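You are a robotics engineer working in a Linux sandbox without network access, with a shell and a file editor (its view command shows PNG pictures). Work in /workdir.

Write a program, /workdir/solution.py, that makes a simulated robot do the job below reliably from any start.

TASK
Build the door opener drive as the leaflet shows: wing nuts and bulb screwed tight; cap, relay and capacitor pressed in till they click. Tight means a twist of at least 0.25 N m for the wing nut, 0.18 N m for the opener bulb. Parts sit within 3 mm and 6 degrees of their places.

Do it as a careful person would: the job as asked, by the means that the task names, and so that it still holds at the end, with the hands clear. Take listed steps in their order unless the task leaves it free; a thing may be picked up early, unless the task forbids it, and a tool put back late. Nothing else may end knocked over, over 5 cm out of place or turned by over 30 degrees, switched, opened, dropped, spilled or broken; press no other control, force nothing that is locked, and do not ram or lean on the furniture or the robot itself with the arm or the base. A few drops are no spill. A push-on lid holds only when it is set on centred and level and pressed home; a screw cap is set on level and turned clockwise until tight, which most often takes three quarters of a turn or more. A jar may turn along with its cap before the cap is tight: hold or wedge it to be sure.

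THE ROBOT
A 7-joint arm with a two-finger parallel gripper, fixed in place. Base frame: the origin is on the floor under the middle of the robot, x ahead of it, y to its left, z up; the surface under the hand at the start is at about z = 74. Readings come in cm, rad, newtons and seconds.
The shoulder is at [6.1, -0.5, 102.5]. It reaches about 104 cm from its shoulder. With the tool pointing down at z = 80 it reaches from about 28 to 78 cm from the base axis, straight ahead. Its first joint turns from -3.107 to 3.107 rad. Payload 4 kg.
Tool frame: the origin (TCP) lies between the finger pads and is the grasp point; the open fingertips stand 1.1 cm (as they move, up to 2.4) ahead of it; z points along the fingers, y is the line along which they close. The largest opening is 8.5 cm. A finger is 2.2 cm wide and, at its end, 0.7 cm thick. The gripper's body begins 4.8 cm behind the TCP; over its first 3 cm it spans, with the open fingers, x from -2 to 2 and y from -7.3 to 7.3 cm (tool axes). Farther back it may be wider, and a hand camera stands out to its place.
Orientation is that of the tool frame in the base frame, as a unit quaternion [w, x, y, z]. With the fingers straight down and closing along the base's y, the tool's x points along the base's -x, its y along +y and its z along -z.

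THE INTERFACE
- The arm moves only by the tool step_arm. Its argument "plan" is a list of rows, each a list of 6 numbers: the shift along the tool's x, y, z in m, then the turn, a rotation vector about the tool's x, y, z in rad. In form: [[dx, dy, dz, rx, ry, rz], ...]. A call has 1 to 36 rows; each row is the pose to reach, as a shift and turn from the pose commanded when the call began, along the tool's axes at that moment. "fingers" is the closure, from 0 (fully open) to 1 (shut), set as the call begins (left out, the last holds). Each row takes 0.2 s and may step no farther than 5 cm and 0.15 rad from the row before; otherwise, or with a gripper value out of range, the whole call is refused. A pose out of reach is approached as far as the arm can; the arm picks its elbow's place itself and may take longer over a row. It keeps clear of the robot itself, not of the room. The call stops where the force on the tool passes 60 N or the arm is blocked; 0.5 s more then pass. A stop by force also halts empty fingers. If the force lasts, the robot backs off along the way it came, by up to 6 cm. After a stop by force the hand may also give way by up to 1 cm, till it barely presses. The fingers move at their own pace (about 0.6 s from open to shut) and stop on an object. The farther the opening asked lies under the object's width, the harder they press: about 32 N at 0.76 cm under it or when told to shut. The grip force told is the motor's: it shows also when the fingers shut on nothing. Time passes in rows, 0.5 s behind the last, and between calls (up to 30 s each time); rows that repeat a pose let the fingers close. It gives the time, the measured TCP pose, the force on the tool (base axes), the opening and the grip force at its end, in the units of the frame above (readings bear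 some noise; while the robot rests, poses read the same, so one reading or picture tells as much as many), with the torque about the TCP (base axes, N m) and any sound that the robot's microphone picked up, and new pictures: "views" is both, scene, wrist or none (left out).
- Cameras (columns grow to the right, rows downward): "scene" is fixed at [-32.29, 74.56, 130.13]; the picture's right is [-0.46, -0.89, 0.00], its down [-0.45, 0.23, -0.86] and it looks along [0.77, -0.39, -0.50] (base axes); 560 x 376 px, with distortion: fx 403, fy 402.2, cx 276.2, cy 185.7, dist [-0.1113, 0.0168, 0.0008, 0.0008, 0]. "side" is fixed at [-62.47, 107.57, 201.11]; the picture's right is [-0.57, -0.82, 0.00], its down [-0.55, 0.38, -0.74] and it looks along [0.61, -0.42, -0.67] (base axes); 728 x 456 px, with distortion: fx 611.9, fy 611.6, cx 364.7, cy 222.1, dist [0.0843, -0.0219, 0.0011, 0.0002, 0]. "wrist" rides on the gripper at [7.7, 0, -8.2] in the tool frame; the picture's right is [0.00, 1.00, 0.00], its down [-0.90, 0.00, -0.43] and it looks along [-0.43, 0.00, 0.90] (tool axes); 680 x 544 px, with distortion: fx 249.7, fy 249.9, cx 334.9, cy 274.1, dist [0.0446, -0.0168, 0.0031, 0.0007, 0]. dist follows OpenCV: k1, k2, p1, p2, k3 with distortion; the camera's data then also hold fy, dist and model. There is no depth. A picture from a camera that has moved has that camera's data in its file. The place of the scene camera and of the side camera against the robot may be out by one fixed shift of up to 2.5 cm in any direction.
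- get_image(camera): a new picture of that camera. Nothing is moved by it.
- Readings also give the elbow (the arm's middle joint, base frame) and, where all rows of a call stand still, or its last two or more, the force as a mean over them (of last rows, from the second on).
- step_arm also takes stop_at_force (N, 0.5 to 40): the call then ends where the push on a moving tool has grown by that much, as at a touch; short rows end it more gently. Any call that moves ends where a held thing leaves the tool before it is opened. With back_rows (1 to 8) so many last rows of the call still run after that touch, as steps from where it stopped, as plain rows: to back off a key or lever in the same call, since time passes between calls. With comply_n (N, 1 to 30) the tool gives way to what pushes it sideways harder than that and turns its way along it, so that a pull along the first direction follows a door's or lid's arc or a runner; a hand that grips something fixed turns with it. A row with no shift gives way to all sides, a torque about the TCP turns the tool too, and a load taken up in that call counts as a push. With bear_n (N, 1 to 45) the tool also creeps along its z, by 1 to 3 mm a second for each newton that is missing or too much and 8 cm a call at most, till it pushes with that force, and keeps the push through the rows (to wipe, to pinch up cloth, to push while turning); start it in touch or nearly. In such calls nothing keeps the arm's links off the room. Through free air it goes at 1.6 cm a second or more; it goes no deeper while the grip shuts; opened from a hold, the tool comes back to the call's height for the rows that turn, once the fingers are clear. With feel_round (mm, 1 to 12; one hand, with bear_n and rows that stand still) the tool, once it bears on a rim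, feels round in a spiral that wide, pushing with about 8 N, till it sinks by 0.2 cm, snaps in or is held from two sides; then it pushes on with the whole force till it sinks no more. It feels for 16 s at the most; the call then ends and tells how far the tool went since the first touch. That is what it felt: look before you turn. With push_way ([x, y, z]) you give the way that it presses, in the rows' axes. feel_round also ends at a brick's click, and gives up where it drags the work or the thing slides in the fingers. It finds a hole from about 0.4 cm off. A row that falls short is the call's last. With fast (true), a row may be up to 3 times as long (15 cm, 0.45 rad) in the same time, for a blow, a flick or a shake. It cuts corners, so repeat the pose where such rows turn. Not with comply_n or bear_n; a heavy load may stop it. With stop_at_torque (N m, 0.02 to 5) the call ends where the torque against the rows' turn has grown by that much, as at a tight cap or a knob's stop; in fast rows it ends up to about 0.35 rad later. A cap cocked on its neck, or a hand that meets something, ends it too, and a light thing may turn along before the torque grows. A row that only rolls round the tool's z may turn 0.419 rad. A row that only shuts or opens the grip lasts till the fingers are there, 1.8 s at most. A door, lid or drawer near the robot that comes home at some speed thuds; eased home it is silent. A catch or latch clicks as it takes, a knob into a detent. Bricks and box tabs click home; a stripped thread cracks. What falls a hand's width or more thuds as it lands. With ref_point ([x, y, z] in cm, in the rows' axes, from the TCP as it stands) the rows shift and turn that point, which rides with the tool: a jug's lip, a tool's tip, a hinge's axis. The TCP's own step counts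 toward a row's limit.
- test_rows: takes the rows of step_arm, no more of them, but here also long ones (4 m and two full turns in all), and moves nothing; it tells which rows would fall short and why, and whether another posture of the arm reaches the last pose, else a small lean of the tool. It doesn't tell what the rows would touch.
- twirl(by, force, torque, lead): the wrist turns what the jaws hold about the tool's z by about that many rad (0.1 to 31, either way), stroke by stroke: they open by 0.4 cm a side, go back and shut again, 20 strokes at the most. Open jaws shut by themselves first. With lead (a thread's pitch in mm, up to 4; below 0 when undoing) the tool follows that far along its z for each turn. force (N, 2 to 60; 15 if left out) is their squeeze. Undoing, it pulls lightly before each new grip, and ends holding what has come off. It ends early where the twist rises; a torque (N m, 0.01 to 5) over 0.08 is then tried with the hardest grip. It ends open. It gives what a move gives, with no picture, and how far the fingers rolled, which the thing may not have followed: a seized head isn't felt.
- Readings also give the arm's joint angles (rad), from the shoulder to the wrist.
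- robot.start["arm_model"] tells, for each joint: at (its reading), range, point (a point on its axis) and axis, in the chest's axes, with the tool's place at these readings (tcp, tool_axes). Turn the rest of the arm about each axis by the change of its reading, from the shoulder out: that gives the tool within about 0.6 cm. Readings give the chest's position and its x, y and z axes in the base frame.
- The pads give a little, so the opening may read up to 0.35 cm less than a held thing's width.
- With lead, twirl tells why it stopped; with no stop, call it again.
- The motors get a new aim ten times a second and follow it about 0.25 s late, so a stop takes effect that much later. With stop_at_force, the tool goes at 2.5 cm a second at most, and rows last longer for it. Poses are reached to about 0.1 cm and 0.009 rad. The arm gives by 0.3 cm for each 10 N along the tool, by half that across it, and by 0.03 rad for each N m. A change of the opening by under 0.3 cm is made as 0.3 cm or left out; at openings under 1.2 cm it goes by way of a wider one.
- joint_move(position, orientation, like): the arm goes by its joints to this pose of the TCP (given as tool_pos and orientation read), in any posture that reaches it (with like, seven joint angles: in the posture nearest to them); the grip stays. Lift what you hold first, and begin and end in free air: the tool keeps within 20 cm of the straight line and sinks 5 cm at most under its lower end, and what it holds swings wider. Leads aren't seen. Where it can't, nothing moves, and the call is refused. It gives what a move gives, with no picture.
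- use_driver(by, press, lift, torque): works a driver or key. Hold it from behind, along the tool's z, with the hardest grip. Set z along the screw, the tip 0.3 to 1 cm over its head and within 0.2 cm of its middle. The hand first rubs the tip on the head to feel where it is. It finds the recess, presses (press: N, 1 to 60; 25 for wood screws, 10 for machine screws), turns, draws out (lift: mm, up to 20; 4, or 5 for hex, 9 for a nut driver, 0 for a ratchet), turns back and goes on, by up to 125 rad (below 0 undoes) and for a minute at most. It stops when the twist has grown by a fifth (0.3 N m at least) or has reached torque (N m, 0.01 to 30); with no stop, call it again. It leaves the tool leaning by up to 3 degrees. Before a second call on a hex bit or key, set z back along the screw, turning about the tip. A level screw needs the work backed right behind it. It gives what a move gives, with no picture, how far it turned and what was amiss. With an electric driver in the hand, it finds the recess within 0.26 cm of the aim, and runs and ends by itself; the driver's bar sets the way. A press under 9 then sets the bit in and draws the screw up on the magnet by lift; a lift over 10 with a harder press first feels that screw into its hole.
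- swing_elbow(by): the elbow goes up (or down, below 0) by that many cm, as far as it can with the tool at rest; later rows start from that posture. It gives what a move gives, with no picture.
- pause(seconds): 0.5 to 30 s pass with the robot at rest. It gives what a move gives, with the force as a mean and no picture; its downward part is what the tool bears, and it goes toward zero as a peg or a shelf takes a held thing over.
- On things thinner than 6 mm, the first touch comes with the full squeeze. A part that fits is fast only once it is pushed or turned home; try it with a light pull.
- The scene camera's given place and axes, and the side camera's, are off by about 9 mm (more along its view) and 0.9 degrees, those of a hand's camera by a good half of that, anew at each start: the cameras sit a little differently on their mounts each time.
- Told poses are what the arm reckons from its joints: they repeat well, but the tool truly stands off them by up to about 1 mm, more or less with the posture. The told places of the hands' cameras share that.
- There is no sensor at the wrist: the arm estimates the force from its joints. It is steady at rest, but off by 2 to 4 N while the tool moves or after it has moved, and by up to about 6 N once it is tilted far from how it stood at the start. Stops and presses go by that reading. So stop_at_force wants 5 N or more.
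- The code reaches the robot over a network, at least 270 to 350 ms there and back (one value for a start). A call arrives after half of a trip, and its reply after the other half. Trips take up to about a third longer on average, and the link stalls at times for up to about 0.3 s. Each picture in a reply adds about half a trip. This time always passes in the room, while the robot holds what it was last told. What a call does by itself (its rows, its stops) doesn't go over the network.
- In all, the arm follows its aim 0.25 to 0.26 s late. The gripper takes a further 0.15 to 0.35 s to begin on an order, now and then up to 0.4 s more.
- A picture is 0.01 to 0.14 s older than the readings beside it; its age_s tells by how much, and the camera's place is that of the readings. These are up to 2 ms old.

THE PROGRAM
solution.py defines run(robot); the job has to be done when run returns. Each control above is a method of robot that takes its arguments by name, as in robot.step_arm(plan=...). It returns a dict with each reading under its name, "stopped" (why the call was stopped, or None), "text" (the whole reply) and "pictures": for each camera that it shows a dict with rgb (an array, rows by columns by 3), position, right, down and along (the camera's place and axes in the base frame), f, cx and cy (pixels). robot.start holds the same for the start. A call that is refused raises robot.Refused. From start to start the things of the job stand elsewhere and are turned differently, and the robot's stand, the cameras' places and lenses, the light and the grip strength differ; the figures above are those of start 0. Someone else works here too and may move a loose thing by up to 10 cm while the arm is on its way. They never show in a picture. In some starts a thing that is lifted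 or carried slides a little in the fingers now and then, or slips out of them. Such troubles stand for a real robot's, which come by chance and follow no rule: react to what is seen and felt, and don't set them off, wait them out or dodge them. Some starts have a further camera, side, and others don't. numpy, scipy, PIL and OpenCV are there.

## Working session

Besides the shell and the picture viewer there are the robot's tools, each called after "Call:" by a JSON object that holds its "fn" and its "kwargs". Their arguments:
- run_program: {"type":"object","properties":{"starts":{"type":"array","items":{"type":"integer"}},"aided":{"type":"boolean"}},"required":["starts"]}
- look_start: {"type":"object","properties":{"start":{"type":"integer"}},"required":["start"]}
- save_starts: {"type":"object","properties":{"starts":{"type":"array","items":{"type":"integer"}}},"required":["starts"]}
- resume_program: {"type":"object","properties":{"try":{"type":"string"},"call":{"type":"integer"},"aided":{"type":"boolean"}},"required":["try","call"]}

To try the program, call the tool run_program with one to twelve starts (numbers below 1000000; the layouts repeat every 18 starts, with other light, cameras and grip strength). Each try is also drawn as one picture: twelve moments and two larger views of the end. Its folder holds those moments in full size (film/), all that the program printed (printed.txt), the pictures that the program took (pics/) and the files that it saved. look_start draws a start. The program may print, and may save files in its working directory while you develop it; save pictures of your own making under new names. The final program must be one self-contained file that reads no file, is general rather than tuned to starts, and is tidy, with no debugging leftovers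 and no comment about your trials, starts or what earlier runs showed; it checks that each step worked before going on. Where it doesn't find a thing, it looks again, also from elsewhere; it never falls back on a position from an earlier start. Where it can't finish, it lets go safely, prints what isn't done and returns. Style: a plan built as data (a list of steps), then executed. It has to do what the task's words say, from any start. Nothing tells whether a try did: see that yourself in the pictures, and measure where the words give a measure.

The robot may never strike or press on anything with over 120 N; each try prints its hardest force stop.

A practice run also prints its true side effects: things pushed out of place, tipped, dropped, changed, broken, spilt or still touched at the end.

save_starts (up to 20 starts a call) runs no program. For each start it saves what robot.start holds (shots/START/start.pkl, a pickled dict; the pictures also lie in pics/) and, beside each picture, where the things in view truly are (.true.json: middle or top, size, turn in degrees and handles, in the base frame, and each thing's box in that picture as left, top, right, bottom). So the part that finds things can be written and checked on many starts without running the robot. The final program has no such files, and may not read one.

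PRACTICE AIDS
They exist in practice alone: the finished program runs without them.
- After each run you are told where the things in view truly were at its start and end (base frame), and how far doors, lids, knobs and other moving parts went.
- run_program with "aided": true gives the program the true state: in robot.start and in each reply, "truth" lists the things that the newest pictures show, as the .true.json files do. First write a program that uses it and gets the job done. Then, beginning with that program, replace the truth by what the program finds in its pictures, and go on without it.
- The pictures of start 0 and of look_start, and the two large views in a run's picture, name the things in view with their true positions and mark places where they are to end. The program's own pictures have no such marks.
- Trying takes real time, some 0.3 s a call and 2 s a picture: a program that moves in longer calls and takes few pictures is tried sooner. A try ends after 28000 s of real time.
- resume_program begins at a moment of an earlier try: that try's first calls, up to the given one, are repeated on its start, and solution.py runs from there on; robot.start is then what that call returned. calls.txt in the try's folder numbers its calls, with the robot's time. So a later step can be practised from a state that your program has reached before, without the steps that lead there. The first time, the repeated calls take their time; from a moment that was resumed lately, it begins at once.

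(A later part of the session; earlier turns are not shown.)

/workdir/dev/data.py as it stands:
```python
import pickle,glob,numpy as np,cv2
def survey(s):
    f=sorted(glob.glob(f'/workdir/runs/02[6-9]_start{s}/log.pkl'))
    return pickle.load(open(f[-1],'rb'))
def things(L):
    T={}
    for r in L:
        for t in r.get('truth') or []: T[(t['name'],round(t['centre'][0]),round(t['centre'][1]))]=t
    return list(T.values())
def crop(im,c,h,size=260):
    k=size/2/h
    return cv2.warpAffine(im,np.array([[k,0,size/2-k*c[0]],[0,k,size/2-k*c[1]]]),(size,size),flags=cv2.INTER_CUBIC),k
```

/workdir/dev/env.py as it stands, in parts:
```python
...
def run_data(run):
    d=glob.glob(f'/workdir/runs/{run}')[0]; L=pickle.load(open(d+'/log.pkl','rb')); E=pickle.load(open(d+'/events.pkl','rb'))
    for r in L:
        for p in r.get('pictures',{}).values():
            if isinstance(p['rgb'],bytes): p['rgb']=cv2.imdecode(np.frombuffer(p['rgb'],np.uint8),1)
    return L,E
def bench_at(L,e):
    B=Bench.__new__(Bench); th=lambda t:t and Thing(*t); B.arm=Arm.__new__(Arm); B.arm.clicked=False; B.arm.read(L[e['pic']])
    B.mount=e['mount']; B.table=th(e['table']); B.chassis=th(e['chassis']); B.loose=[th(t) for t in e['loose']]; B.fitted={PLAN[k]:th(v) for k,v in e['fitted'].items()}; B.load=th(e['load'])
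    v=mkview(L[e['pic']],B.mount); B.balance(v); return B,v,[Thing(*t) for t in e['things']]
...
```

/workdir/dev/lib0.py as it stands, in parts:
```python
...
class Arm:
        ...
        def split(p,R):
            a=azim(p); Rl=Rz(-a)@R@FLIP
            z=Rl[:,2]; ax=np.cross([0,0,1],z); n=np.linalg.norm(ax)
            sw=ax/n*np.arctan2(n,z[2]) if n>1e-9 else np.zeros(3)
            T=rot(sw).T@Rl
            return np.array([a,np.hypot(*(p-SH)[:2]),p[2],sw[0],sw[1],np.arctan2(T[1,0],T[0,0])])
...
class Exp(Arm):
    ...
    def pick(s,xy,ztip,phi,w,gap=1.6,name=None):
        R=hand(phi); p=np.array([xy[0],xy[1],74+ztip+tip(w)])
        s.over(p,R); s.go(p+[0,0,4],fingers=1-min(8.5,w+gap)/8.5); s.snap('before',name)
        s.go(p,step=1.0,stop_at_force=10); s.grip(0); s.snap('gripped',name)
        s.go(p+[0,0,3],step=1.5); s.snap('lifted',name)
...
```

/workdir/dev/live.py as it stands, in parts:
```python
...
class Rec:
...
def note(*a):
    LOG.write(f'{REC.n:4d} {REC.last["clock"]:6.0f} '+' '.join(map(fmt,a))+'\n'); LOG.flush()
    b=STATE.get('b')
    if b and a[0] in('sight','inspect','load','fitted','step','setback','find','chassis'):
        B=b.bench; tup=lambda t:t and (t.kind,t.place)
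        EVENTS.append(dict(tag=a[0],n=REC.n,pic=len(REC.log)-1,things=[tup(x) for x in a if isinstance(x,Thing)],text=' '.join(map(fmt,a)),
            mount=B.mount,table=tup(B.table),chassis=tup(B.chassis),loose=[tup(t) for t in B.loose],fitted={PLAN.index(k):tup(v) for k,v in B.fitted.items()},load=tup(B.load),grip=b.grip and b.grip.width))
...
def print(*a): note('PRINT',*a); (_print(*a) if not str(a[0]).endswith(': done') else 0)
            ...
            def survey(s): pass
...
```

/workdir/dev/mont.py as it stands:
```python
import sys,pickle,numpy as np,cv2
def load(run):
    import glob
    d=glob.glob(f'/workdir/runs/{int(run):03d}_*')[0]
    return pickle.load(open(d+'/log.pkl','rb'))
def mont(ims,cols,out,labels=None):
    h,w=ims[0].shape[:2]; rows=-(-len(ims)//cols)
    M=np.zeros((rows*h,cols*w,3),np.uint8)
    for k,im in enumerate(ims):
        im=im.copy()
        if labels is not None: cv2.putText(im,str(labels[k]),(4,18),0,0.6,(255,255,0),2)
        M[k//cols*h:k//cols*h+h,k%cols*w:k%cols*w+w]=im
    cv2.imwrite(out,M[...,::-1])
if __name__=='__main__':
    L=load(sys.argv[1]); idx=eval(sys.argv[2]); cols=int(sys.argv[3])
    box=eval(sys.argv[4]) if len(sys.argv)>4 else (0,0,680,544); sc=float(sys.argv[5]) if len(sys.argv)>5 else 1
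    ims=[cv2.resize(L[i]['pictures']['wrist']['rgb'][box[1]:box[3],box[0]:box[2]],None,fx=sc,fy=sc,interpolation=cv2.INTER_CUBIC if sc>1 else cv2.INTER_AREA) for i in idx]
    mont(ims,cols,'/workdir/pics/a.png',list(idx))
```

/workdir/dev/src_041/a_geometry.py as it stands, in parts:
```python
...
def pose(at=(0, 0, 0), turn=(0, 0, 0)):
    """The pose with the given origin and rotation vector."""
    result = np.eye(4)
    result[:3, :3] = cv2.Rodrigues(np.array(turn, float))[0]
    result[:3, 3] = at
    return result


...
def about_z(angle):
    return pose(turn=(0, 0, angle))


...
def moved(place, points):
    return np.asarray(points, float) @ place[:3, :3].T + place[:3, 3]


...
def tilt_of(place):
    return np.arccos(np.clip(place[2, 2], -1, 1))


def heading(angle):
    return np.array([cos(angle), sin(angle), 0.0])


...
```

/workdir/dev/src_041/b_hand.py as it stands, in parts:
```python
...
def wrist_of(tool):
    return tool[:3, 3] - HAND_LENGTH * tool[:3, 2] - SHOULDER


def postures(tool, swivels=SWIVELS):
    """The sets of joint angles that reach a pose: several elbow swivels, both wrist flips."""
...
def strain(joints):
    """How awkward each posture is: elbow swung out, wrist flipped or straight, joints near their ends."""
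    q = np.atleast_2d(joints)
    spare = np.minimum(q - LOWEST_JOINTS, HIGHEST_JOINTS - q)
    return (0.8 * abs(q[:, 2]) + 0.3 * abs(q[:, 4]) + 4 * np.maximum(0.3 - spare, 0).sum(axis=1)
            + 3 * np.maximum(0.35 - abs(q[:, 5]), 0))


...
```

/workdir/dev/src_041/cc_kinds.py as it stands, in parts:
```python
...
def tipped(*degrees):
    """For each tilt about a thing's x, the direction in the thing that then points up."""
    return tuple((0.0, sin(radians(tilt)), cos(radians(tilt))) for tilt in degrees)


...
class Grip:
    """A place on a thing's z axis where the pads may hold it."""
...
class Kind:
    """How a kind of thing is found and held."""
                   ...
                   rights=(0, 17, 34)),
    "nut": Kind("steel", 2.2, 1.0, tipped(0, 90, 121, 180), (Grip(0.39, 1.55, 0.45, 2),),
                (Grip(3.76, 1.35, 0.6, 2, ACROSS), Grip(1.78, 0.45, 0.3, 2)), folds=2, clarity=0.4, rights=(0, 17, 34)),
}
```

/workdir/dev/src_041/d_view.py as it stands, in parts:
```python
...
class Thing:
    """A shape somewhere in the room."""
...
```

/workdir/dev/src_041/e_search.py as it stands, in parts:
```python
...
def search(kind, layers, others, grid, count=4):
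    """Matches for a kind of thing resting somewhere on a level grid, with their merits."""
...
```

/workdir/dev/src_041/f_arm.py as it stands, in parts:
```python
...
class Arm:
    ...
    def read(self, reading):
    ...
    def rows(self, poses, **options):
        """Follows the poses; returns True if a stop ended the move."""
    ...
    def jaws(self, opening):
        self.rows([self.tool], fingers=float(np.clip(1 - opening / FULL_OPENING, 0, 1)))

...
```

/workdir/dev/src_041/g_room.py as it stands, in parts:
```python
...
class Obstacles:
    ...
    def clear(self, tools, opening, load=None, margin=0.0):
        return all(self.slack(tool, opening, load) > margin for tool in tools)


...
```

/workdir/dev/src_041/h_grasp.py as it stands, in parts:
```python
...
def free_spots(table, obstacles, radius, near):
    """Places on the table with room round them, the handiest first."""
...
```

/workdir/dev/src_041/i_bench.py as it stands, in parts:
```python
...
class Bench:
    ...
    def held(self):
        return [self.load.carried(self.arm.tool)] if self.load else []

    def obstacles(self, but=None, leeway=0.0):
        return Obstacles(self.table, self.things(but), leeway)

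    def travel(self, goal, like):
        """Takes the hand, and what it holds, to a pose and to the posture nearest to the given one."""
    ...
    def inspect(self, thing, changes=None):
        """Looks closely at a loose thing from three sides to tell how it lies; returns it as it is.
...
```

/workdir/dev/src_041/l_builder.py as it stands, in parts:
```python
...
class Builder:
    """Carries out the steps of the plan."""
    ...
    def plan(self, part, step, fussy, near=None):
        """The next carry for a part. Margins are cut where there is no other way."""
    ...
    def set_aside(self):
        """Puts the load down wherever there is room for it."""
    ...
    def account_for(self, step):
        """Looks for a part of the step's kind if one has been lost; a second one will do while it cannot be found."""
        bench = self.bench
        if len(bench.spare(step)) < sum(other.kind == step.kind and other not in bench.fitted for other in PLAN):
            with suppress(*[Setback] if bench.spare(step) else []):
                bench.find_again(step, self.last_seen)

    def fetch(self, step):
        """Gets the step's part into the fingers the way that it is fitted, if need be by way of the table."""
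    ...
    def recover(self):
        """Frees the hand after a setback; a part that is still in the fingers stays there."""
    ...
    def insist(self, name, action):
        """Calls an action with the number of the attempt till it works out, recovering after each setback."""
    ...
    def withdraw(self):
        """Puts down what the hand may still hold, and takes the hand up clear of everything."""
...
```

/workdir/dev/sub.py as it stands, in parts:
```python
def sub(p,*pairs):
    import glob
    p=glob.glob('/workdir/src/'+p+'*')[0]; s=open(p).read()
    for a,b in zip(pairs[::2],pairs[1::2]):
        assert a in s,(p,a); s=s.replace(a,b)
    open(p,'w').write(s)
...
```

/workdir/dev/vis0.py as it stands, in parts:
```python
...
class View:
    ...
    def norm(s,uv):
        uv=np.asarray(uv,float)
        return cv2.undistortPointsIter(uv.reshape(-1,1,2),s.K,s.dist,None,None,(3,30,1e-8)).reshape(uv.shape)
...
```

```bash
cd /workdir && cat dev/env.py; cat dev/chain.py; cat dev/sub.py
```

```text
import sys,glob,time,pickle
sys.path.insert(0,'/workdir/dev')
from data import *
from mont import mont,load
note=lambda *a:0
for f in sorted(glob.glob('/workdir/src/*.py')): exec(compile(open(f).read(),f,'exec'))
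np.set_printoptions(precision=3,suppress=True,linewidth=170)
def tool_of(r):
    w,x,y,z=r['orientation']; return pose(r['tool_pos'],Rotation.from_quat([x,y,z,w]).as_rotvec())
def mkview(r,mount=np.eye(4)):
    v=View(r['pictures']['wrist'],mount,Thing(hand_outline(round(min(r['width'],8.5),1)),tool_of(r))); v.rgb=r['pictures']['wrist']['rgb']; v.reading=r
    return v
def draw(v,things,size=300,margin=1.3,blockers=(),focus=None,dots=True):
    things=things if isinstance(things,(list,tuple)) else [things]
    f=things[0]; uv=v.project(moved(f.place,f.shape.vertices) if focus is None else focus); c=(uv.max(0)+uv.min(0))/2; h=(uv.max(0)-uv.min(0)).max()/2*margin+3
    im,k=crop(np.clip(v.image,0,255).astype(np.uint8) if not hasattr(v,'rgb') else v.rgb,c,h,size)
    im=np.clip(255*(im/255.)**0.75,0,255).astype(np.uint8)
    for t in things if dots else []:
        for q in (v.project(v.outline(t,blockers)[0])-c)*k+size/2: cv2.circle(im,tuple(np.round(q*16).astype(int).tolist()),20,(0,255,0) if t.kind!='board' else (255,0,255),-1,cv2.LINE_AA,4)
    return im
def show(ims,cols,labels=None): mont(ims,cols,'/workdir/pics/a.png',labels)
STARTS=[s for s in range(18) if glob.glob(f'/workdir/runs/02[6-9]_start{s}/log.pkl')]
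def true_chassis(s):
    T=things(survey(s)); c=[t for t in T if 'chassis' in t['name']]
    if c: return pose((*c[0]['centre'][:2],74),(0,0,radians(c[0]['yaw'])))
SIFT=pickle.load(open('/workdir/dev/sift.pkl','rb'))
def ref_mount(s): return pose(SIFT[s][:3],SIFT[s][3:6])
def ortho(V,T,x,y,z,res=0.02,weight=None):
    X,Y=np.meshgrid(np.arange(x[0],x[1],res),np.arange(y[1],y[0],-res)); P=moved(T,np.dstack([X,Y,0*X+z]))
    return [View.sample(v.rgb.astype(np.float32),v.project(P)) for v in V]
def grid(im,x,y,res=0.02,step=1):
    im=np.clip(im,0,255).astype(np.uint8).copy()
    for a in np.arange(np.ceil(x[0]/step)*step,x[1],step):
        u=int(round((a-x[0])/res)); im[::4,min(u,im.shape[1]-1)]=(0,255,0); cv2.putText(im,f'{a:g}',(u+2,im.shape[0]-4),0,0.4,(0,255,255),1)
    for a in np.arange(np.ceil(y[0]/step)*step,y[1],step):
        u=int(round((y[1]-a)/res)); im[min(u,im.shape[0]-1),::4]=(0,255,0); cv2.putText(im,f'{a:g}',(2,u-2),0,0.4,(0,255,255),1)
    return im
def fit_params(kind,build,p0,cases,spread=(1,1,0.02,0.002,0.002,0.2),reaches=(3,2.5,2,1.5,1.5),prior=0.3,blockers=None):
    """cases: list of [thing, views]; p0: dict. fits shape params and each case's pose"""
    names=list(p0); p=np.array([p0[n] for n in names],float); pi0=p.copy(); spread=np.array(spread,float)
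    mk=lambda p:build(type('P',(),dict(zip(names,p))))
    for reach in reaches:
        S=SHAPES[kind]=mk(p); J=[]
        for i in range(len(p)):
            for h in (1e-5,-1e-5):
                q=p.copy(); q[i]+=h; e=mk(q).edges[0]
                if e.shape==S.edges[0].shape and abs(e-S.edges[0]).max()<1e-2: break
            J.append((e-S.edges[0])/h)
        J=np.array(J); H=np.eye(len(p))/prior**2; g=-(p-pi0)/prior**2; res=[]
        for case in cases:
            bl=case[2] if len(case)>2 else ()
            case[0]=refine(case[0],case[1],spread,reaches=(reach,),blockers=bl); t=case[0]; A=[];B=[];O=[];W=[]
            for v in case[1]:
                pts,pulls,o,w=edge_equations(v,t,bl,reach)
                if not len(pts): continue
                A.append(np.einsum('pnk,nk->np',J[:,v.drawn],pulls@t.place[:3,:3])); B.append(twist_columns(shift(*t.middle),pts,pulls)*spread); O.append(o); W.append(w/(1+(o/(reach/2))**2)/0.36)
            A,B,O,W=map(np.concatenate,(A,B,O,W)); res.append(np.average(abs(O),weights=W))
            Hb=np.linalg.inv(B.T*W@B+np.eye(6)); AB=A.T*W@B
            H+=A.T*W@A-AB@Hb@AB.T; g+=A.T*W@O-AB@Hb@(B.T*W@O)
        p=p+np.linalg.solve(H,g)
    SHAPES[kind]=mk(p); print(kind,'res',np.mean(res).round(3),', '.join(f'{n}={x:.2f}' for n,x in zip(names,p)))
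    return dict(zip(names,p))
CAL=pickle.load(open('/workdir/dev/cal.pkl','rb'))
def setup(s):
    L=survey(s); return L,Thing('chassis',CAL[s][0]),[mkview(r,CAL[s][1]) for r in L[1:]]
KIND={'flanged bearing':'bearing','drive shaft':'shaft','nylon gear':'gear','shaft spacer':'spacer','bearing bridge':'bridge','chain sprocket':'sprocket','control board':'board','wing nut':'nut','shaft cap':'cap','motor capacitor':'capacitor','motor relay':'relay','opener bulb':'bulb'}
def upright_cases(kind,starts,n=3,extra=True):
    out=[]
    for s in starts:
        L,ch,V=setup(s)
        if s==5 and extra: V=V+[mkview(r,CAL[5][1]) for r in load(4)[17:]]
        for t in things(L):
            if KIND.get(t['name'])==kind:
                th=Thing(kind,pose((*t['centre'][:2],ch.place[2,3]+{'shaft':0.5,'bridge':0.9}.get(kind,0)),(0,0,radians(t['yaw']))))
                W=[v for v in V if v.sees(moved(th.place,th.shape.vertices[::5])).all()]; W.sort(key=lambda v:norm(v.eye-th.middle))
                out.append([th,W[:n]])
    return out
def tint(V,ch):
    P=moved(ch.place,[(x,y,0) for x in np.arange(-48,48,2.) for y in np.arange(-20,22,2.) if abs(x)>19 or abs(y)>12])
    for v in V:
        Q=P[v.sees(P)]; v.colours-=np.median(v.sample(v.colours,v.project(Q)[None])[0],axis=0)
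def run_data(run):
    d=glob.glob(f'/workdir/runs/{run}')[0]; L=pickle.load(open(d+'/log.pkl','rb')); E=pickle.load(open(d+'/events.pkl','rb'))
    for r in L:
        for p in r.get('pictures',{}).values():
            if isinstance(p['rgb'],bytes): p['rgb']=cv2.imdecode(np.frombuffer(p['rgb'],np.uint8),1)
    return L,E
def bench_at(L,e):
    B=Bench.__new__(Bench); th=lambda t:t and Thing(*t); B.arm=Arm.__new__(Arm); B.arm.clicked=False; B.arm.read(L[e['pic']])
    B.mount=e['mount']; B.table=th(e['table']); B.chassis=th(e['chassis']); B.loose=[th(t) for t in e['loose']]; B.fitted={PLAN[k]:th(v) for k,v in e['fitted'].items()}; B.load=th(e['load'])
    v=mkview(L[e['pic']],B.mount); B.balance(v); return B,v,[Thing(*t) for t in e['things']]
import json
def png_view(run,n,mount=np.eye(4),opening=8.5):
    d=f'/workdir/runs/{run}/pics/{n:03d}_wrist'; j=json.load(open(d+'.json')); j['rgb']=cv2.imread(d+'.png')[...,::-1].copy()
    lens=frame((7.7,0,-8.2),(-0.4305,0,0.9026),(-0.9026,0,-0.4305))
    v=View(j,mount); v.hand=Thing(hand_outline(opening),v.told@inv(lens)); v.rgb=j['rgb']; return v
def png_bench(run,at,yaw,pics,fitted):
    B=Bench.__new__(Bench); V=[png_view(run,n) for n in pics]
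    B.chassis,B.mount=calibrate(Thing('chassis',shift(*at,74)@about_z(radians(yaw))),V); print([round(edge_match(B.chassis,[v]),2) for v in V])
    B.table=Thing('table',B.chassis.place@shift(y=-18)); B.loose=[]; B.load=None; B.doubted=[]
    B.fitted={s:Thing(s.kind,shift(*s.spot,s.home)) for s in PLAN[:fitted]}
    return B
# offline: can the planner bring a tipped thing to its seat?   chain.py SEED N where(table|chassis) kind:tilt ...
exec(open('/workdir/dev/env.py').read())
rng=np.random.default_rng(int(sys.argv[1])); N=int(sys.argv[2]); where=sys.argv[3]
runs=sorted(glob.glob('/workdir/runs/03[12]_start*')); EV={r:pickle.load(open(r+'/events.pkl','rb')) for r in runs}
ln=lambda t:round(np.degrees(np.arccos(np.clip(-t.tool[2,2],-1,1))))
for arg in sys.argv[4:]:
    kind,rest=arg.split(':'); step=[s for s in PLAN if s.kind==kind][-1]; k=PLAN.index(step)
    up=KINDS[kind].rests[int(rest[1:])] if rest[0]=='r' else tipped(float(rest))[0]; res=[]; t0=time.time()
    for n in range(N):
        es=[]
        while not es: es=[e for e in EV[runs[rng.integers(len(runs))]] if e['tag']=='step' and len(e['fitted'])==k and any(t[0]==kind for t in e['loose'])]
        e=es[0]; B=Bench.__new__(Bench); th=lambda t:t and Thing(*t)
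        B.table=th(e['table']); B.chassis=th(e['chassis']); B.loose=[th(t) for t in e['loose']]; B.fitted={PLAN[k]:th(v) for k,v in e['fitted'].items()}
        old=[t for t in B.loose if t.kind==kind][0]; B.loose.remove(old); ob=Obstacles(B.table,[t for t in B.things() if t.kind!='floor'])
        while 1:
            p=old.middle*(1,1,0)+rng.normal(0,7,3)*(1,1,0) if where=='table' else moved(B.chassis.place,(*(np.array(step.spot)+rng.normal(0,5,2)),0))
            p=B.ground_under(p); part=Thing(kind,shift(*p)@about_z(rng.uniform(0,7))@resting(kind,up))
            if ob.tree.query(moved(part.place,part.shape.cloud))[0].min()>0.4 and box_gaps(part.shape.box*0.5+part.shape.middle*0.5,moved(inv(part.place),ob.points))[0]>0.3 and moved(ob.onto_table,p)[1]>3:
                c=moved(inv(B.chassis.place),p)
                if not(-16.3<c[0]<-8.8 and -0.9<c[1]<5.4): break
        b=Builder.__new__(Builder); b.bench=B; b.shunned=[]; s=f'r{norm((p-SHOULDER)[:2]):.0f}' if where=='table' else f'({c[0]:.0f},{c[1]:.0f})'
        for c in range(5):
            B.loose.append(part)
            try: t=b.plan(part,step,not c)
            except Setback: s+=' NONE'; break
            finally: B.loose.remove(part)
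            if not t.put:
                s+=f' R{t.grip.width:.1f}:{ln(t.pick)}c{t.cost:.1f}'
                B.arm=Arm.__new__(Arm); B.arm.tool=t.pick.tool; B.load=Thing(kind,inv(t.pick.tool)@t.pick.place); b.grip=t.grip; b.put_down=lambda st:st
                try: t.put=b.set_aside(); s+=f'>{ln(t.put)}/{np.degrees(tilt_of(t.put.place)):.0f}'
                except Setback: s+=' NOPUT'; break
                if where!='table': break
            else:
                s+=f' w{t.grip.width}:{ln(t.pick)}>{ln(t.put)}/{np.degrees(tilt_of(t.put.place)):.0f}'
                if t.to_seat or where!='table': break
            part=settled(Thing(kind,t.put.place))
        else: s+=' LOOP'
        res.append(s)
    print(arg,f'{(time.time()-t0)/N:.0f}s',' | '.join(res),flush=True)
def sub(p,*pairs):
    import glob
    p=glob.glob('/workdir/src/'+p+'*')[0]; s=open(p).read()
    for a,b in zip(pairs[::2],pairs[1::2]):
        assert a in s,(p,a); s=s.replace(a,b)
    open(p,'w').write(s)
def between_(p,a,b,new):
    import glob
    p=glob.glob('/workdir/src/'+p+'*')[0]; s=open(p).read(); i=s.index(a); j=s.index(b,i) if b else len(s)
    open(p,'w').write(s[:i]+new+s[j:])
```

```bash
cd /workdir && (python dev/chain.py 1 8 table nut:121 nut:180 & python dev/chain.py 2 8 table nut:121 nut:90; wait); cat > /tmp/t.py <<'E'
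exec(open('/workdir/dev/env.py').read())
L,E=run_data('042_start48')
e=[e for e in E if e['tag']=='sight' and e['pic']==77][0]
B,v,T=bench_at(L,e); part=[t for t in B.loose if t.kind=='nut' and tilt_of(t.place)>1][0]
b=Builder.__new__(Builder); b.bench=B; b.shunned=[]
t=b.plan(part,PLAN[5],False)
print(np.degrees(tilt_of(t.put.place)), t.put.place[2,:3], inv(t.pick.place)@t.pick.tool)
print(Thing('nut',t.put.place).bottom)
E
python /tmp/t.py; grep -h "nut" runs/03[1-7]_start*/log.txt | grep "inspect\|sight" | grep -o "t[0-9]*\.\?[0-9]* y" | sort | uniq -c
```

```text
nut:121 10s r52 R3.1:0c2.4>0/121 w3.76:9>23/90 w3.76:38>52/0 w0.39:0>0/0 | r67 R3.1:0c2.6>0/121 w3.76:1>30/90 w3.76:37>53/0 w0.39:0>0/0 | r66 w3.76:9>23/90 w3.76:30>60/0 w0.39:0>0/0 | r47 w3.76:1>30/90 w3.76:45>45/0 w0.39:0>0/0 | r57 w3.76:1>30/90 w3.76:37>53/0 w0.39:0>0/0 | r54 w3.76:1>30/90 w3.76:38>52/0 w0.39:0>0/0 | r66 w3.76:1>30/90 w3.76:30>60/0 w0.39:0>0/0 | r62 w3.76:9>23/90 w3.76:38>52/0 w0.39:0>0/0
nut:121 10s r53 w3.76:1>30/90 w3.76:37>53/0 w0.39:0>0/0 | r49 w3.76:1>30/90 w3.76:38>52/0 w0.39:0>0/0 | r71 w3.76:9>23/90 w3.76:38>52/0 w0.39:0>0/0 | r70 w3.76:1>30/90 w3.76:37>53/0 w0.39:0>0/0 | r46 w3.76:1>30/90 w3.76:38>52/0 w0.39:0>0/0 | r39 w3.76:1>30/90 w3.76:37>53/0 w0.39:0>0/0 | r74 w3.76:16>15/90 w3.76:38>52/0 w0.39:0>0/0 | r58 w3.76:1>30/90 w3.76:45>45/0 w0.39:0>0/0
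nut:90 5s r64 w3.76:15>58/17 w0.39:0>0/0 | r64 w3.76:38>52/0 w0.39:0>0/0 | r70 w3.76:0>56/34 w0.39:0>0/0 | r77 w3.76:30>30/90 w3.76:38>52/0 w0.39:0>0/0 | r76 w3.76:15>15/90 w3.76:38>52/0 w0.39:0>0/0 | r80 w3.76:45>45/0 w0.39:0>0/0 | r74 w3.76:23>23/90 w3.76:38>52/0 w0.39:0>0/0 | r45 w3.76:52>38/0 w0.39:0>0/0
90.0 [ 0. -1.  0.] [[ 0.    -1.     0.    -0.   ]
 [ 0.383  0.     0.924 -1.991]
 [-0.924  0.     0.383  0.525]
 [ 0.     0.     0.     1.   ]]
74.15
     97 t0 y
    101 t0.0 y
      2 t0.7 y
      1 t106.1 y
     15 t108.0 y
      2 t112 y
      2 t113.0 y
     56 t121 y
     30 t121.0 y
      1 t131.0 y
      4 t180 y
      2 t180.0 y
      3 t90 y
      3 t90.0 y
      1 t91.5 y
      1 t93.4 y
      1 t93.6 y
      1 t95.6 y
      1 t96.8 yTraceback (most recent call last):
  File "/workdir/dev/chain.py", line 24, in <module>
    try: t=b.plan(part,step,not c)
           ~~~~~~^^^^^^^^^^^^^^^^^
  File "/workdir/src/l_builder.py", line 40, in plan
    self.draw_out(part)
    ~~~~~~~~~~~~~^^^^^^
  File "/workdir/src/l_builder.py", line 45, in draw_out
    arm, bench = self.arm, self.bench
                 ^^^^^^^^
AttributeError: 'Builder' object has no attribute 'arm'. Did you mean: 'aim'?
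```

```bash
cd /workdir && for f in $(grep -l "nut.* t121>" runs/03*/log.txt runs/04[01]*/log.txt); do echo == $f; grep -A9 "nut.* t121>" $f | grep "carry\|inspect\|PRINT\|RECOV\|FAILED" | sed 's/\[ */[/g; s/  */ /g; s/^ //' | cut -c1-140 | head -14; done
```

```text
(no output)
```

```bash
cd /workdir && for f in $(grep -l "nut.* t121 " runs/03*/log.txt runs/04[01]*/log.txt); do echo == $f; grep -A6 "nut.* t121 " $f | grep "carry\|inspect\|PRINT\|RECOV\|FAILED" | sed 's/\[ */[/g; s/  */ /g; s/^ //' | cut -c1-110 | head -12; done
```

```text
== runs/033_start0/log.txt
358 795 PRINT left wing nut: there is no way to grasp the nut
361 802 PRINT left wing nut: there is no way to grasp the nut
364 807 PRINT left wing nut: there is no way to grasp the nut
367 814 PRINT left wing nut: there is no way to grasp the nut
368 817 FAILED nut the left wing nut has failed 4 times
373 826 carry w0.39 0>0 c0.3 open3.2/3.2 seat=True
== runs/033_start1/log.txt
461 1009 PRINT left wing nut: there is no way to grasp the nut
466 1019 carry w0.39 0>0 c0.1 open3.2/3.2 seat=True
== runs/033_start2/log.txt
476 1152 PRINT left wing nut: there is no way to grasp the nut
481 1164 carry w0.39 0>0 c0.2 open3.2/3.2 seat=True
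495 1200 PRINT right wing nut: there is no way to grasp the nut
543 1313 PRINT right wing nut: the nut cannot be found
592 1427 PRINT right wing nut: the nut cannot be found
642 1542 PRINT right wing nut: the nut cannot be found
643 1546 FAILED nut the right wing nut has failed 4 times
649 1560 carry w2.4 30>30 c4.4 open4.4/4.4 seat=False
== runs/033_start3/log.txt
345 828 PRINT right wing nut: there is no way to grasp the nut
348 835 PRINT right wing nut: there is no way to grasp the nut
351 842 PRINT right wing nut: there is no way to grasp the nut
354 849 PRINT right wing nut: there is no way to grasp the nut
355 854 FAILED nut the right wing nut has failed 4 times
360 867 carry w2.4 0>0 c0.2 open4.4/4.4 seat=True
== runs/033_start5/log.txt
290 724 carry w0.39 0>0 c0.1 open3.2/3.2 seat=True
296 734 RECOVERED nut True
320 776 PRINT right wing nut: there is no way to grasp the nut
373 896 PRINT right wing nut: there is no way to grasp the nut
426 1019 PRINT right wing nut: there is no way to grasp the nut
479 1142 PRINT right wing nut: there is no way to grasp the nut
480 1147 FAILED nut the right wing nut has failed 4 times
485 1156 carry w2.4 7>7 c0.6 open4.4/4.4 seat=True
== runs/034_start11/log.txt
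475 1239 inspect nut 0.75 <[46.07 18.46 74.71] tilt121.0 yaw-97 err[-0.03 -0.04 0.01] t121 y82.0> pic107 [0.75
483 1266 carry w3.7 39>48 c9.5 open4.4/5.7 seat=False
487 1277 PRINT left wing nut: the part has slipped out of the fingers
507 1318 inspect nut 0.68 <[46.95 18.69 74.71] tilt121.0 yaw-113 err[0.05 -0.01 0.01] t121 y68.0> pic115 [0.68
511 1343 carry w3.7 31>56 c9.3 open5.7/5.7 seat=False
514 1362 PRINT left wing nut: the fingers met something on their way
534 1403 inspect nut 0.72 <[46.92 18.65 74.71] tilt121.0 yaw-111 err[0.02 -0.05 0.01] t121 y68.0> pic122 [0.72
538 1428 carry w3.7 31>56 c10.7 open5.7/5.7 seat=False
541 1447 PRINT left wing nut: the fingers met something on their way
561 1488 inspect nut 0.68 <[46.93 18.69 74.71] tilt121.0 yaw-113 err[0.03 -0.01 0.01] t121 y68.0> pic129 [0.68
565 1512 carry w3.7 31>56 c12.3 open5.7/5.7 seat=False
568 1530 PRINT left wing nut: the fingers met something on their way
== runs/034_start6/log.txt
379 996 inspect nut 0.72 <[53.84 6.84 74.71] tilt121.0 yaw-29 err[0.04 0.04 0.01] t121 y151.0> pic77 [0.72 0.3
383 1010 carry w3.7 39>48 c7.5 open5.7/5.7 seat=False
398 1051 carry w0.39 0>0 c0.1 open3.2/3.2 seat=True
504 1303 inspect nut 0.69 <[68.71 30.74 74.71] tilt121.0 yaw-32 err[0.01 0.04 0.01] t121 y-32.0> pic95 [0.69 0
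508 1320 carry w3.7 1>1 c1.7 open5.7/5.7 seat=False
511 1333 PRINT right wing nut: the fingers met something on their way
530 1380 inspect nut 0.67 <[68.7 30.72 74.71] tilt121.0 yaw-32 err[0. 0.02 0.01] t121 y-32.0> pic102 [0.67 0.3
534 1403 carry w3.7 1>1 c2.1 open5.7/5.7 seat=False
537 1417 PRINT right wing nut: the fingers met something on their way
556 1464 inspect nut 0.68 <[68.7 30.72 74.71] tilt121.0 yaw-32 err[-0. 0.02 0.01] t121 y-32.0> pic109 [0.68 0.
560 1482 carry w3.7 1>1 c4.7 open5.7/5.7 seat=False
563 1497 PRINT right wing nut: the fingers met something on their way
== runs/034_start8/log.txt
415 1140 inspect nut 0.72 <[54.18 5.51 74.71] tilt121.0 yaw-157 err[-0.02 -0.09 0.01] t121 y23.0> pic86 [0.72 
420 1164 carry w3.7 38>49 c7.3 open5.7/5.7 seat=False
424 1174 PRINT right wing nut: the part has slipped out of the fingers
444 1212 inspect nut 0.73 <[54.46 4.35 74.71] tilt121.0 yaw-168 err[-0.04 -0.05 0.01] t121 y12.0> pic93 [0.73 
448 1225 carry w3.7 1>1 c1.6 open4.9/5.7 seat=False
467 1275 inspect nut 0.71 <[57.08 -6. 74.71] tilt121.0 yaw90 err[0.08 -0. 0.01] t121 y90.0> pic97 [0.71 0.38 0
472 1292 carry w3.7 31>56 c7.5 open5.7/5.7 seat=False
476 1302 PRINT right wing nut: the fingers closed to 2.64 cm instead of 3.70 cm
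496 1344 inspect nut 0.66 <[57.54 -5.65 74.87] tilt93.6 yaw-90 err[0.04 0.05 0.07] t90 y89.0> pic104 [0.51 0.3
== runs/034_start9/log.txt
547 1404 inspect nut 0.74 <[52.33 7.47 74.71] tilt121.0 yaw-106 err[0.13 0.07 0.01] t121 y74.0> pic114 [0.74 0
551 1426 carry w3.7 31>56 c8.4 open5.7/5.7 seat=False
555 1437 PRINT right wing nut: the fingers closed to 2.63 cm instead of 3.70 cm
575 1478 inspect nut 0.68 <[52.71 6.79 74.8 ] tilt93.4 yaw-105 err[0.11 0.09 0. ] t90 y75.0> pic121 [0.54 0.39
== runs/037_start3/log.txt
498 1459 inspect nut 0.38 <[48.22 29.97 78.54] tilt96.8 yaw28 err[9.32 -10.13 3.44] t121 y-46.0> pic122 [0.38 
516 1511 inspect nut 0.31 <[49.36 31.46 75.11] tilt121.0 yaw81 err[10.46 -8.64 0.01] t121 y-46.0> pic128 [0.2 
555 1616 inspect nut 0.30 <[40.72 48.31 75.38] tilt180.0 yaw66 err[1.82 8.21 0.28] t121 y-46.0> pic141 [0.29 0
581 1689 inspect nut 0.39 <[44.51 42.56 75.38] tilt0.0 yaw66 err[5.61 2.46 0.28] t121 y-46.0> pic149 [0.36 0.3
585 1705 carry w0.39 0>0 c0.4 open3.2/3.2 seat=True
722 2108 inspect nut 0.39 <[44.63 42.75 75.38] tilt0.0 yaw68 err[5.73 2.65 0.28] t121 y-46.0> pic181 [0.33 0.3
747 2189 inspect nut 0.36 <[50.65 35.91 75.29] tilt90.0 yaw141 err[9.05 -1.89 -8.31] t0 y-20.0> pic189 [0.34 0
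747 2189 PRINT right wing nut: the nut cannot be found
787 2338 inspect nut 0.51 <[45.7 36.79 75.29] tilt90.0 yaw6 err[6.8 -3.31 0.19] t121 y-46.0> pic202 [0.45 0.46
787 2338 PRINT right wing nut: there is no way to grasp the nut
788 2361 PRINT right wing nut: there is no way to grasp the nut
789 2373 PRINT right wing nut: there is no way to grasp the nut
== runs/037_start6/log.txt
410 1215 inspect nut 0.40 <[42.12 38.12 75.11] tilt121.0 yaw31 err[4.82 -8.78 0.01] t121 y-176.0> pic90 [0.34 
429 1279 inspect nut 0.32 <[41.61 39.77 75.29] tilt90.0 yaw-112 err[4.31 -7.13 0.19] t121 y-176.0> pic96 [0.28
468 1393 inspect nut 0.35 <[41.93 38.73 75.11] tilt121.0 yaw-46 err[4.63 -8.17 0.01] t121 y-176.0> pic109 [0.3
494 1478 inspect nut 0.40 <[36.01 44.56 75.38] tilt0.0 yaw110 err[-1.29 -2.34 0.28] t121 y-176.0> pic117 [0.39
498 1505 carry w3.76 30>30 c4.2 open5.8/5.8 seat=False
518 1552 inspect nut 0.72 <[55.26 16.92 74.98] tilt0.0 yaw-0 err[-0.04 0.02 -0.02] t0 y-180.0> pic121 [0.68 0.
522 1570 carry w0.39 0>0 c0.1 open3.2/3.2 seat=True
600 1796 inspect nut 0.45 <[40.97 37.42 78.24] tilt106.1 yaw160 err[3.67 -9.58 3.14] t121 y-176.0> pic134 [0.4
600 1796 PRINT right wing nut: there is no way to grasp the nut
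601 1827 PRINT right wing nut: there is no way to grasp the nut
602 1850 PRINT right wing nut: there is no way to grasp the nut
```

```bash
cd /workdir && python - <<'E'
exec(open('dev/sub.py').read())
sub('cc_','''    "nut": Kind("steel", 2.2, 1.0, tipped(0, 90, 121, 180), (Grip(0.39, 1.55, 0.45, 2),),
                (Grip(3.76, 1.35, 0.6, 2, ACROSS), Grip(1.78, 0.45, 0.3, 2)), folds=2, clarity=0.4, rights=(0, 17, 34)),''',
'''    "nut": Kind("steel", 2.2, 1.0, tipped(0, 121, 180, 90), (Grip(0.39, 1.55, 0.45, 2),),
                (Grip(3.76, 1.35, 0.6, 2, ACROSS), Grip(1.78, 0.45, 0.3, 2)), folds=2, clarity=0.4,
                rights=(0, 17, 34, 44), steady=3),''')
s=open('dev/chain.py').read().replace("b.shunned=[];","b.shunned=[]; b.draw_out=lambda p:0;")
open('dev/chain.py','w').write(s)
E
(python dev/chain.py 1 8 table nut:121 nut:180 & python dev/chain.py 2 8 table nut:121 nut:90; wait)
```

```text
nut:121 11s r52 R3.1:0c2.4>0/121 w3.76:31>46/44 w0.39:0>0/0 | r67 R3.1:0c2.6>0/121 w3.76:31>46/44 w0.39:0>0/0 | r66 w3.76:24>53/44 w0.39:0>0/0 | r47 w3.76:31>46/44 w0.39:0>0/0 | r57 w3.76:31>46/44 w0.39:0>0/0 | r54 w3.76:31>46/44 w0.39:0>0/0 | r66 w3.76:1>1/121 w3.76:24>53/44 w0.39:0>0/0 | r62 w3.76:24>54/44 w0.39:0>0/0
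nut:121 13s r53 w3.76:24>53/44 w0.39:0>0/0 | r49 w3.76:31>46/44 w0.39:0>0/0 | r71 w3.76:24>53/44 w0.39:0>0/0 | r70 w3.76:7>7/121 w3.76:31>46/44 w0.39:0>0/0 | r46 w3.76:31>46/44 w0.39:0>0/0 | r39 w3.76:31>46/44 w0.39:0>0/0 | r74 w3.76:9>9/121 w3.76:31>46/44 w0.39:0>0/0 | r58 w3.76:31>46/44 w0.39:0>0/0
nut:90 7s r64 w3.76:15>58/17 w0.39:0>0/0 | r64 w3.76:38>52/0 w0.39:0>0/0 | r70 w3.76:0>56/34 w0.39:0>0/0 | r77 R3.2:17c2.3>59/44 w0.39:0>0/0 | r76 w3.76:15>61/44 w0.39:0>0/0 | r80 w3.76:45>45/0 w0.39:0>0/0 | r74 R3.3:17c1.8>61/44 w0.39:0>0/0 | r45 w3.76:52>38/0 w0.39:0>0/0
nut:180 24s r72 w3.76:8>51/121 w3.76:31>46/44 w0.39:0>0/0 | r50 w3.76:8>51/121 w3.76:31>46/44 w0.39:0>0/0 | r58 w3.76:52>7/121 w3.76:31>46/44 w0.39:0>0/0 | r88 w1.78:45>45/180 w3.76:52>7/121 w3.76:31>46/44 w0.39:0>0/0 | r60 w3.76:8>51/121 w3.76:31>46/44 w0.39:0>0/0 | r90 NONE | r69 w3.76:8>51/121 w3.76:31>46/44 w0.39:0>0/0 | r57 R1.8:0c0.4>0/180 w3.76:52>7/121 w3.76:31>46/44 w0.39:0>0/0
```

```bash
cd /workdir && cat > dev/t_toss.py <<'E'
def toss_test(robot):
    """dev only: drop parts on the table from random tilts; the program has to get them back into the fitting grasp"""
    b=Builder(robot); b.survey(); arm,B=b.arm,b.bench
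    rng=np.random.default_rng(int(abs(B.chassis.place[0,3])*1000)+SEED)
    kinds=TOSS[int(abs(B.chassis.place[0,3])*10)%len(TOSS)] if isinstance(TOSS[0],list) else TOSS
    note('KINDS',str(kinds))
    for kind in kinds:
        step=[s for s in PLAN if s.kind==kind][0]
        note('step',step.name); b.shunned=[]
        def get(_):
            if not B.load:
                b.account_for(step); b.fetch(step)
        try:
            b.insist(step.name,get); note('FETCHED',kind)
            ob=B.obstacles(); spots=free_spots(B.table,ob,7,arm.tool[:3,3]); spots=[s for s in spots if moved(inv(B.table.place),s)[1]>13] or spots
            for k in range(400):
                spot=spots[rng.integers(min(len(spots),3))]; tilt=rng.uniform(*TILTS); h=rng.uniform(2,7)
                goal=pose(spot+UP*(h+SHAPES[kind].radius),tilt*heading(rng.uniform(0,7)))@about_z(rng.uniform(0,7))@inv(B.load.place)
                J=postures(goal)
                if len(J) and norm(wrist_of(goal))<70 and ob.clear([goal],arm.opening+2,B.load,0.5):
                    try: B.travel(goal,J[strain(J).argmin()]); break
                    except Setback:
                        if arm.opening<0.1: raise
            note('DROP',kind,np.degrees(tilt),h); b.last_seen=B.held()[0].middle; arm.jaws(arm.opening+2.0); arm.rows([arm.tool]*5); B.load=None; b.recover()
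            b.shunned=[]
            b.insist(step.name,get); note('RECOVERED',kind)
            if kind!=kinds[min(kinds.index(kind)+1,len(kinds)-1)] or True: B.inspect(b.set_aside())
        except Setback as e:
            note('FAILED',kind,str(e)); b.withdraw()
    b.withdraw()
_run=toss_test; ATTEMPTS=4
E
cat > solution.py <<'E'
RESUME=None; STOP=None
SEED=1; TEST='t_toss.py'; TILTS=(0.6,1.6); TOSS="nut nut spacer nut cap sprocket nut spacer sprocket cap".split()
exec(open('/workdir/dev/live.py').read())
E
cat > dev/toss.py <<'E'
import sys,glob,re
for f in [g for a in sys.argv[1:] for g in sorted(glob.glob(f'/workdir/runs/{a}*/log.txt'))]:
    print('==',f.split('/')[3]); cur=None
    for l in open(f):
        l=re.sub(r'\s+',' ',l.replace('[ ','[')).strip(); w=l.split()
        if len(w)<3: continue
        if w[2]=='step':
            if cur: print(*cur)
            cur=[w[0],w[-1]]; dropped=False
        if not cur: continue
        if w[2]=='DROP': dropped=True; cur.append('DROP')
        if w[2]=='PRINT': cur.append('!'+w[0]+l.split(': ',1)[-1][4:40].replace(' ','_'))
        if dropped and w[2]=='carry': cur.append(w[3]+':'+w[4])
        if dropped and w[2]=='inspect':
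            m=re.search(r'tilt([\d.]+).*err\[([^\]]*)\] t(\d+)',l); p=re.search(r'pic(\d+)',l)
            e=m and max(abs(float(x)) for x in m[2].split())
            if m: cur.append(f"i{w[4]}({float(m[1]):.0f}/{m[3]}"+(f" e{e:.1f} p{p[1]})" if e>0.25 else ')'))
        if w[2] in('RECOVERED','FAILED'): cur.append(w[2][:3]); dropped=False
    if cur: print(*cur)
E
```

```text
(no output)
```

Call:
{"fn": "run_program", "kwargs": {"starts": [51,52], "aided": true}}

```text
start 51: the program ran to its end; ended at 3035 s after 1162 calls; force stops 0; side effects: do cap on the floor; picture: runs/043_start51/film.png
truly, at the start (base frame, cm): flanged bearing middle [25.8, 35.6, 75.0], turned -32.0 degrees; flanged bearing middle [12.8, 49.5, 75.0], turned -82.0 degrees; drive shaft middle [27.2, 69.7, 80.4], turned -45.0 degrees; nylon gear middle [10.3, 58.2, 75.6], turned -8.0 degrees; shaft spacer middle [3.2, 63.9, 74.6], turned 151.0 degrees; bearing bridge middle [13.8, 73.9, 75.3], turned 45.0 degrees; chain sprocket middle [59.7, 42.8, 74.8], turned -29.0 degrees; control board middle [73.3, 27.2, 75.1], turned 31.0 degrees; wing nut middle [39.8, 22.5, 75.0], turned 75.0 degrees; wing nut middle [46.3, 23.9, 75.0], turned -42.0 degrees; shaft cap middle [60.3, 7.1, 74.8], turned 179.0 degrees; motor capacitor middle [58.8, 15.3, 75.7], turned 138.0 degrees; motor relay middle [40.7, 15.5, 75.5], turned -30.0 degrees; opener bulb middle [41.6, 60.5, 75.9], turned 97.0 degrees; opener chassis middle [37.5, 44.6, 78.6], turned -45.0 degrees
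truly, at the end (base frame, cm): flanged bearing middle [25.8, 35.6, 75.0], turned -32.0 degrees; flanged bearing middle [12.8, 49.5, 75.0], turned -82.0 degrees; drive shaft middle [27.2, 69.7, 80.4], turned -45.0 degrees; nylon gear middle [10.3, 58.2, 75.6], turned -8.0 degrees; shaft spacer middle [-1.7, 58.9, 74.6], turned 93.0 degrees; bearing bridge middle [13.8, 73.9, 75.3], turned 45.0 degrees; chain sprocket middle [57.3, 4.7, 74.8], turned 0.0 degrees; control board middle [73.3, 27.2, 75.1], turned 31.0 degrees; wing nut middle [62.4, -4.4, 75.0], turned -1.0 degrees; wing nut middle [46.3, 23.9, 75.0], turned -42.0 degrees; shaft cap middle [103.2, -22.2, 0.9], turned -34.0 degrees; motor capacitor middle [58.8, 15.3, 75.7], turned 138.0 degrees; motor relay middle [40.7, 15.5, 75.5], turned -30.0 degrees; opener bulb middle [41.6, 60.5, 75.9], turned 97.0 degrees
spacer: the fingers closed to 0.00 cm instead of 2.20 cm
cap: the cap cannot be found
cap: the cap cannot be found
cap: the cap cannot be found
cap: the cap cannot be found
cap: the cap cannot be found
cap: the cap cannot be found
cap: the cap cannot be found
cap: the cap cannot be found
calls 1151 pics 286 clock 3035.2 real 1590 MB 548

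start 52: the program ran to its end; ended at 2785 s after 993 calls; force stops 0; side effects: none; picture: runs/043_start52/film.png
truly, at the start (base frame, cm): flanged bearing middle [13.8, 46.6, 75.0], turned 129.0 degrees; flanged bearing middle [-0.3, 52.7, 75.0], turned 160.0 degrees; drive shaft middle [27.2, 62.6, 80.4], turned -45.0 degrees; nylon gear middle [19.9, 30.5, 75.6], turned -53.0 degrees; shaft spacer middle [21.0, 49.8, 74.6], turned 11.0 degrees; bearing bridge middle [13.8, 66.8, 75.3], turned 45.0 degrees; chain sprocket middle [68.3, 8.9, 74.8], turned -131.0 degrees; control board middle [54.2, 40.1, 75.2], turned -28.0 degrees; wing nut middle [51.4, 7.5, 75.0], turned -133.0 degrees; wing nut middle [36.0, 16.9, 75.0], turned 68.0 degrees; shaft cap middle [58.2, 18.3, 74.8], turned 53.0 degrees; motor capacitor middle [56.4, 28.0, 75.7], turned 37.0 degrees; motor relay middle [57.0, -0.1, 75.5], turned 9.0 degrees; opener bulb middle [47.5, 16.1, 75.9], turned 138.0 degrees; opener chassis middle [37.5, 37.5, 78.6], turned -45.0 degrees
truly, at the end (base frame, cm): flanged bearing middle [13.8, 46.6, 75.0], turned 129.0 degrees; flanged bearing middle [-0.3, 52.7, 75.0], turned 160.0 degrees; drive shaft middle [27.2, 62.6, 80.4], turned -45.0 degrees; nylon gear middle [19.9, 30.5, 75.6], turned -53.0 degrees; shaft spacer middle [7.2, 53.6, 74.6], turned 57.0 degrees; bearing bridge middle [13.8, 66.8, 75.3], turned 45.0 degrees; chain sprocket middle [68.2, 1.4, 74.8], turned -1.0 degrees; control board middle [54.2, 40.1, 75.2], turned -28.0 degrees; wing nut middle [51.4, 7.5, 75.0], turned -133.0 degrees; wing nut middle [60.9, -9.6, 75.0], turned -180.0 degrees; shaft cap middle [60.0, 11.1, 74.8], turned -27.0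 degrees; motor capacitor middle [56.4, 28.0, 75.7], turned 37.0 degrees; motor relay middle [62.0, 0.7, 75.5], turned 8.0 degrees; opener bulb middle [47.5, 16.1, 75.9], turned 138.0 degrees
calls 981 pics 176 clock 2784.7 real 1637 MB 462
```

```bash
cd /workdir && python dev/toss.py 043
```

```text
== 043_start51
36 nut DROP i0.74(0/0) w0.39:0>0 REC
92 nut DROP i0.74(0/0) w0.39:0>0 REC
153 spacer DROP i0.72(90/90) w2.2:33>33 i0.67(90/90) w2.2:68>22 !231fingers_closed_to_0.00_cm_instead_of i0.67(90/90) w2.2:15>58 i0.77(0/0) w2.2:0>0 REC
306 nut DROP i0.74(121/121) w3.76:31>46 i0.72(0/0) w0.39:0>0 REC
391 cap DROP !467cap_cannot_be_found !527cap_cannot_be_found !586cap_cannot_be_found !645cap_cannot_be_found FAI
648 sprocket DROP i0.59(0/0) w2.4:15>15 REC
708 nut DROP i0.73(0/0) w0.39:0>0 REC
767 spacer DROP i0.77(0/180) w2.2:22>22 i0.77(0/180) w2.2:0>0 REC
855 sprocket DROP i0.61(0/0) w2.4:0>0 REC
914 cap !970cap_cannot_be_found !1029cap_cannot_be_found !1088cap_cannot_be_found !1147cap_cannot_be_found FAI
== 043_start52
37 nut DROP i0.75(121/121) w1.6959777139500907:17>None i0.69(92/90) w3.22941846163571:0>None i0.75(0/0) w0.39:0>0 REC
148 nut DROP i0.76(121/121) w3.76:24>54 i0.74(0/0) w0.39:0>0 REC
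232 spacer DROP i0.78(0/0) w2.2:30>30 i0.78(0/0) w2.2:0>0 REC
319 nut DROP i0.75(121/121) w3.76:31>46 i0.74(0/0) w0.39:0>0 REC
410 cap DROP i0.76(90/90) w1.76:15>0 i0.80(90/88) w1.76:30>60 i0.81(0/0) w1.76:0>0 REC
521 sprocket DROP i0.61(0/0) w2.4:7>7 REC
578 nut DROP i0.75(121/121) w3.76:22>22 i0.71(121/121) w3.76:31>46 i0.73(0/0) w0.39:0>0 REC
692 spacer DROP i0.73(90/90) w2.2:23>23 i0.70(90/90) w2.2:30>60 i0.75(0/0) w2.2:0>0 REC
810 sprocket DROP i0.61(1/0) w2.4:1>0 REC
869 cap DROP i0.69(137/134) w1.76:24>23 i0.80(90/88) w1.76:38>52 i0.81(0/0) w1.76:0>0 REC
```

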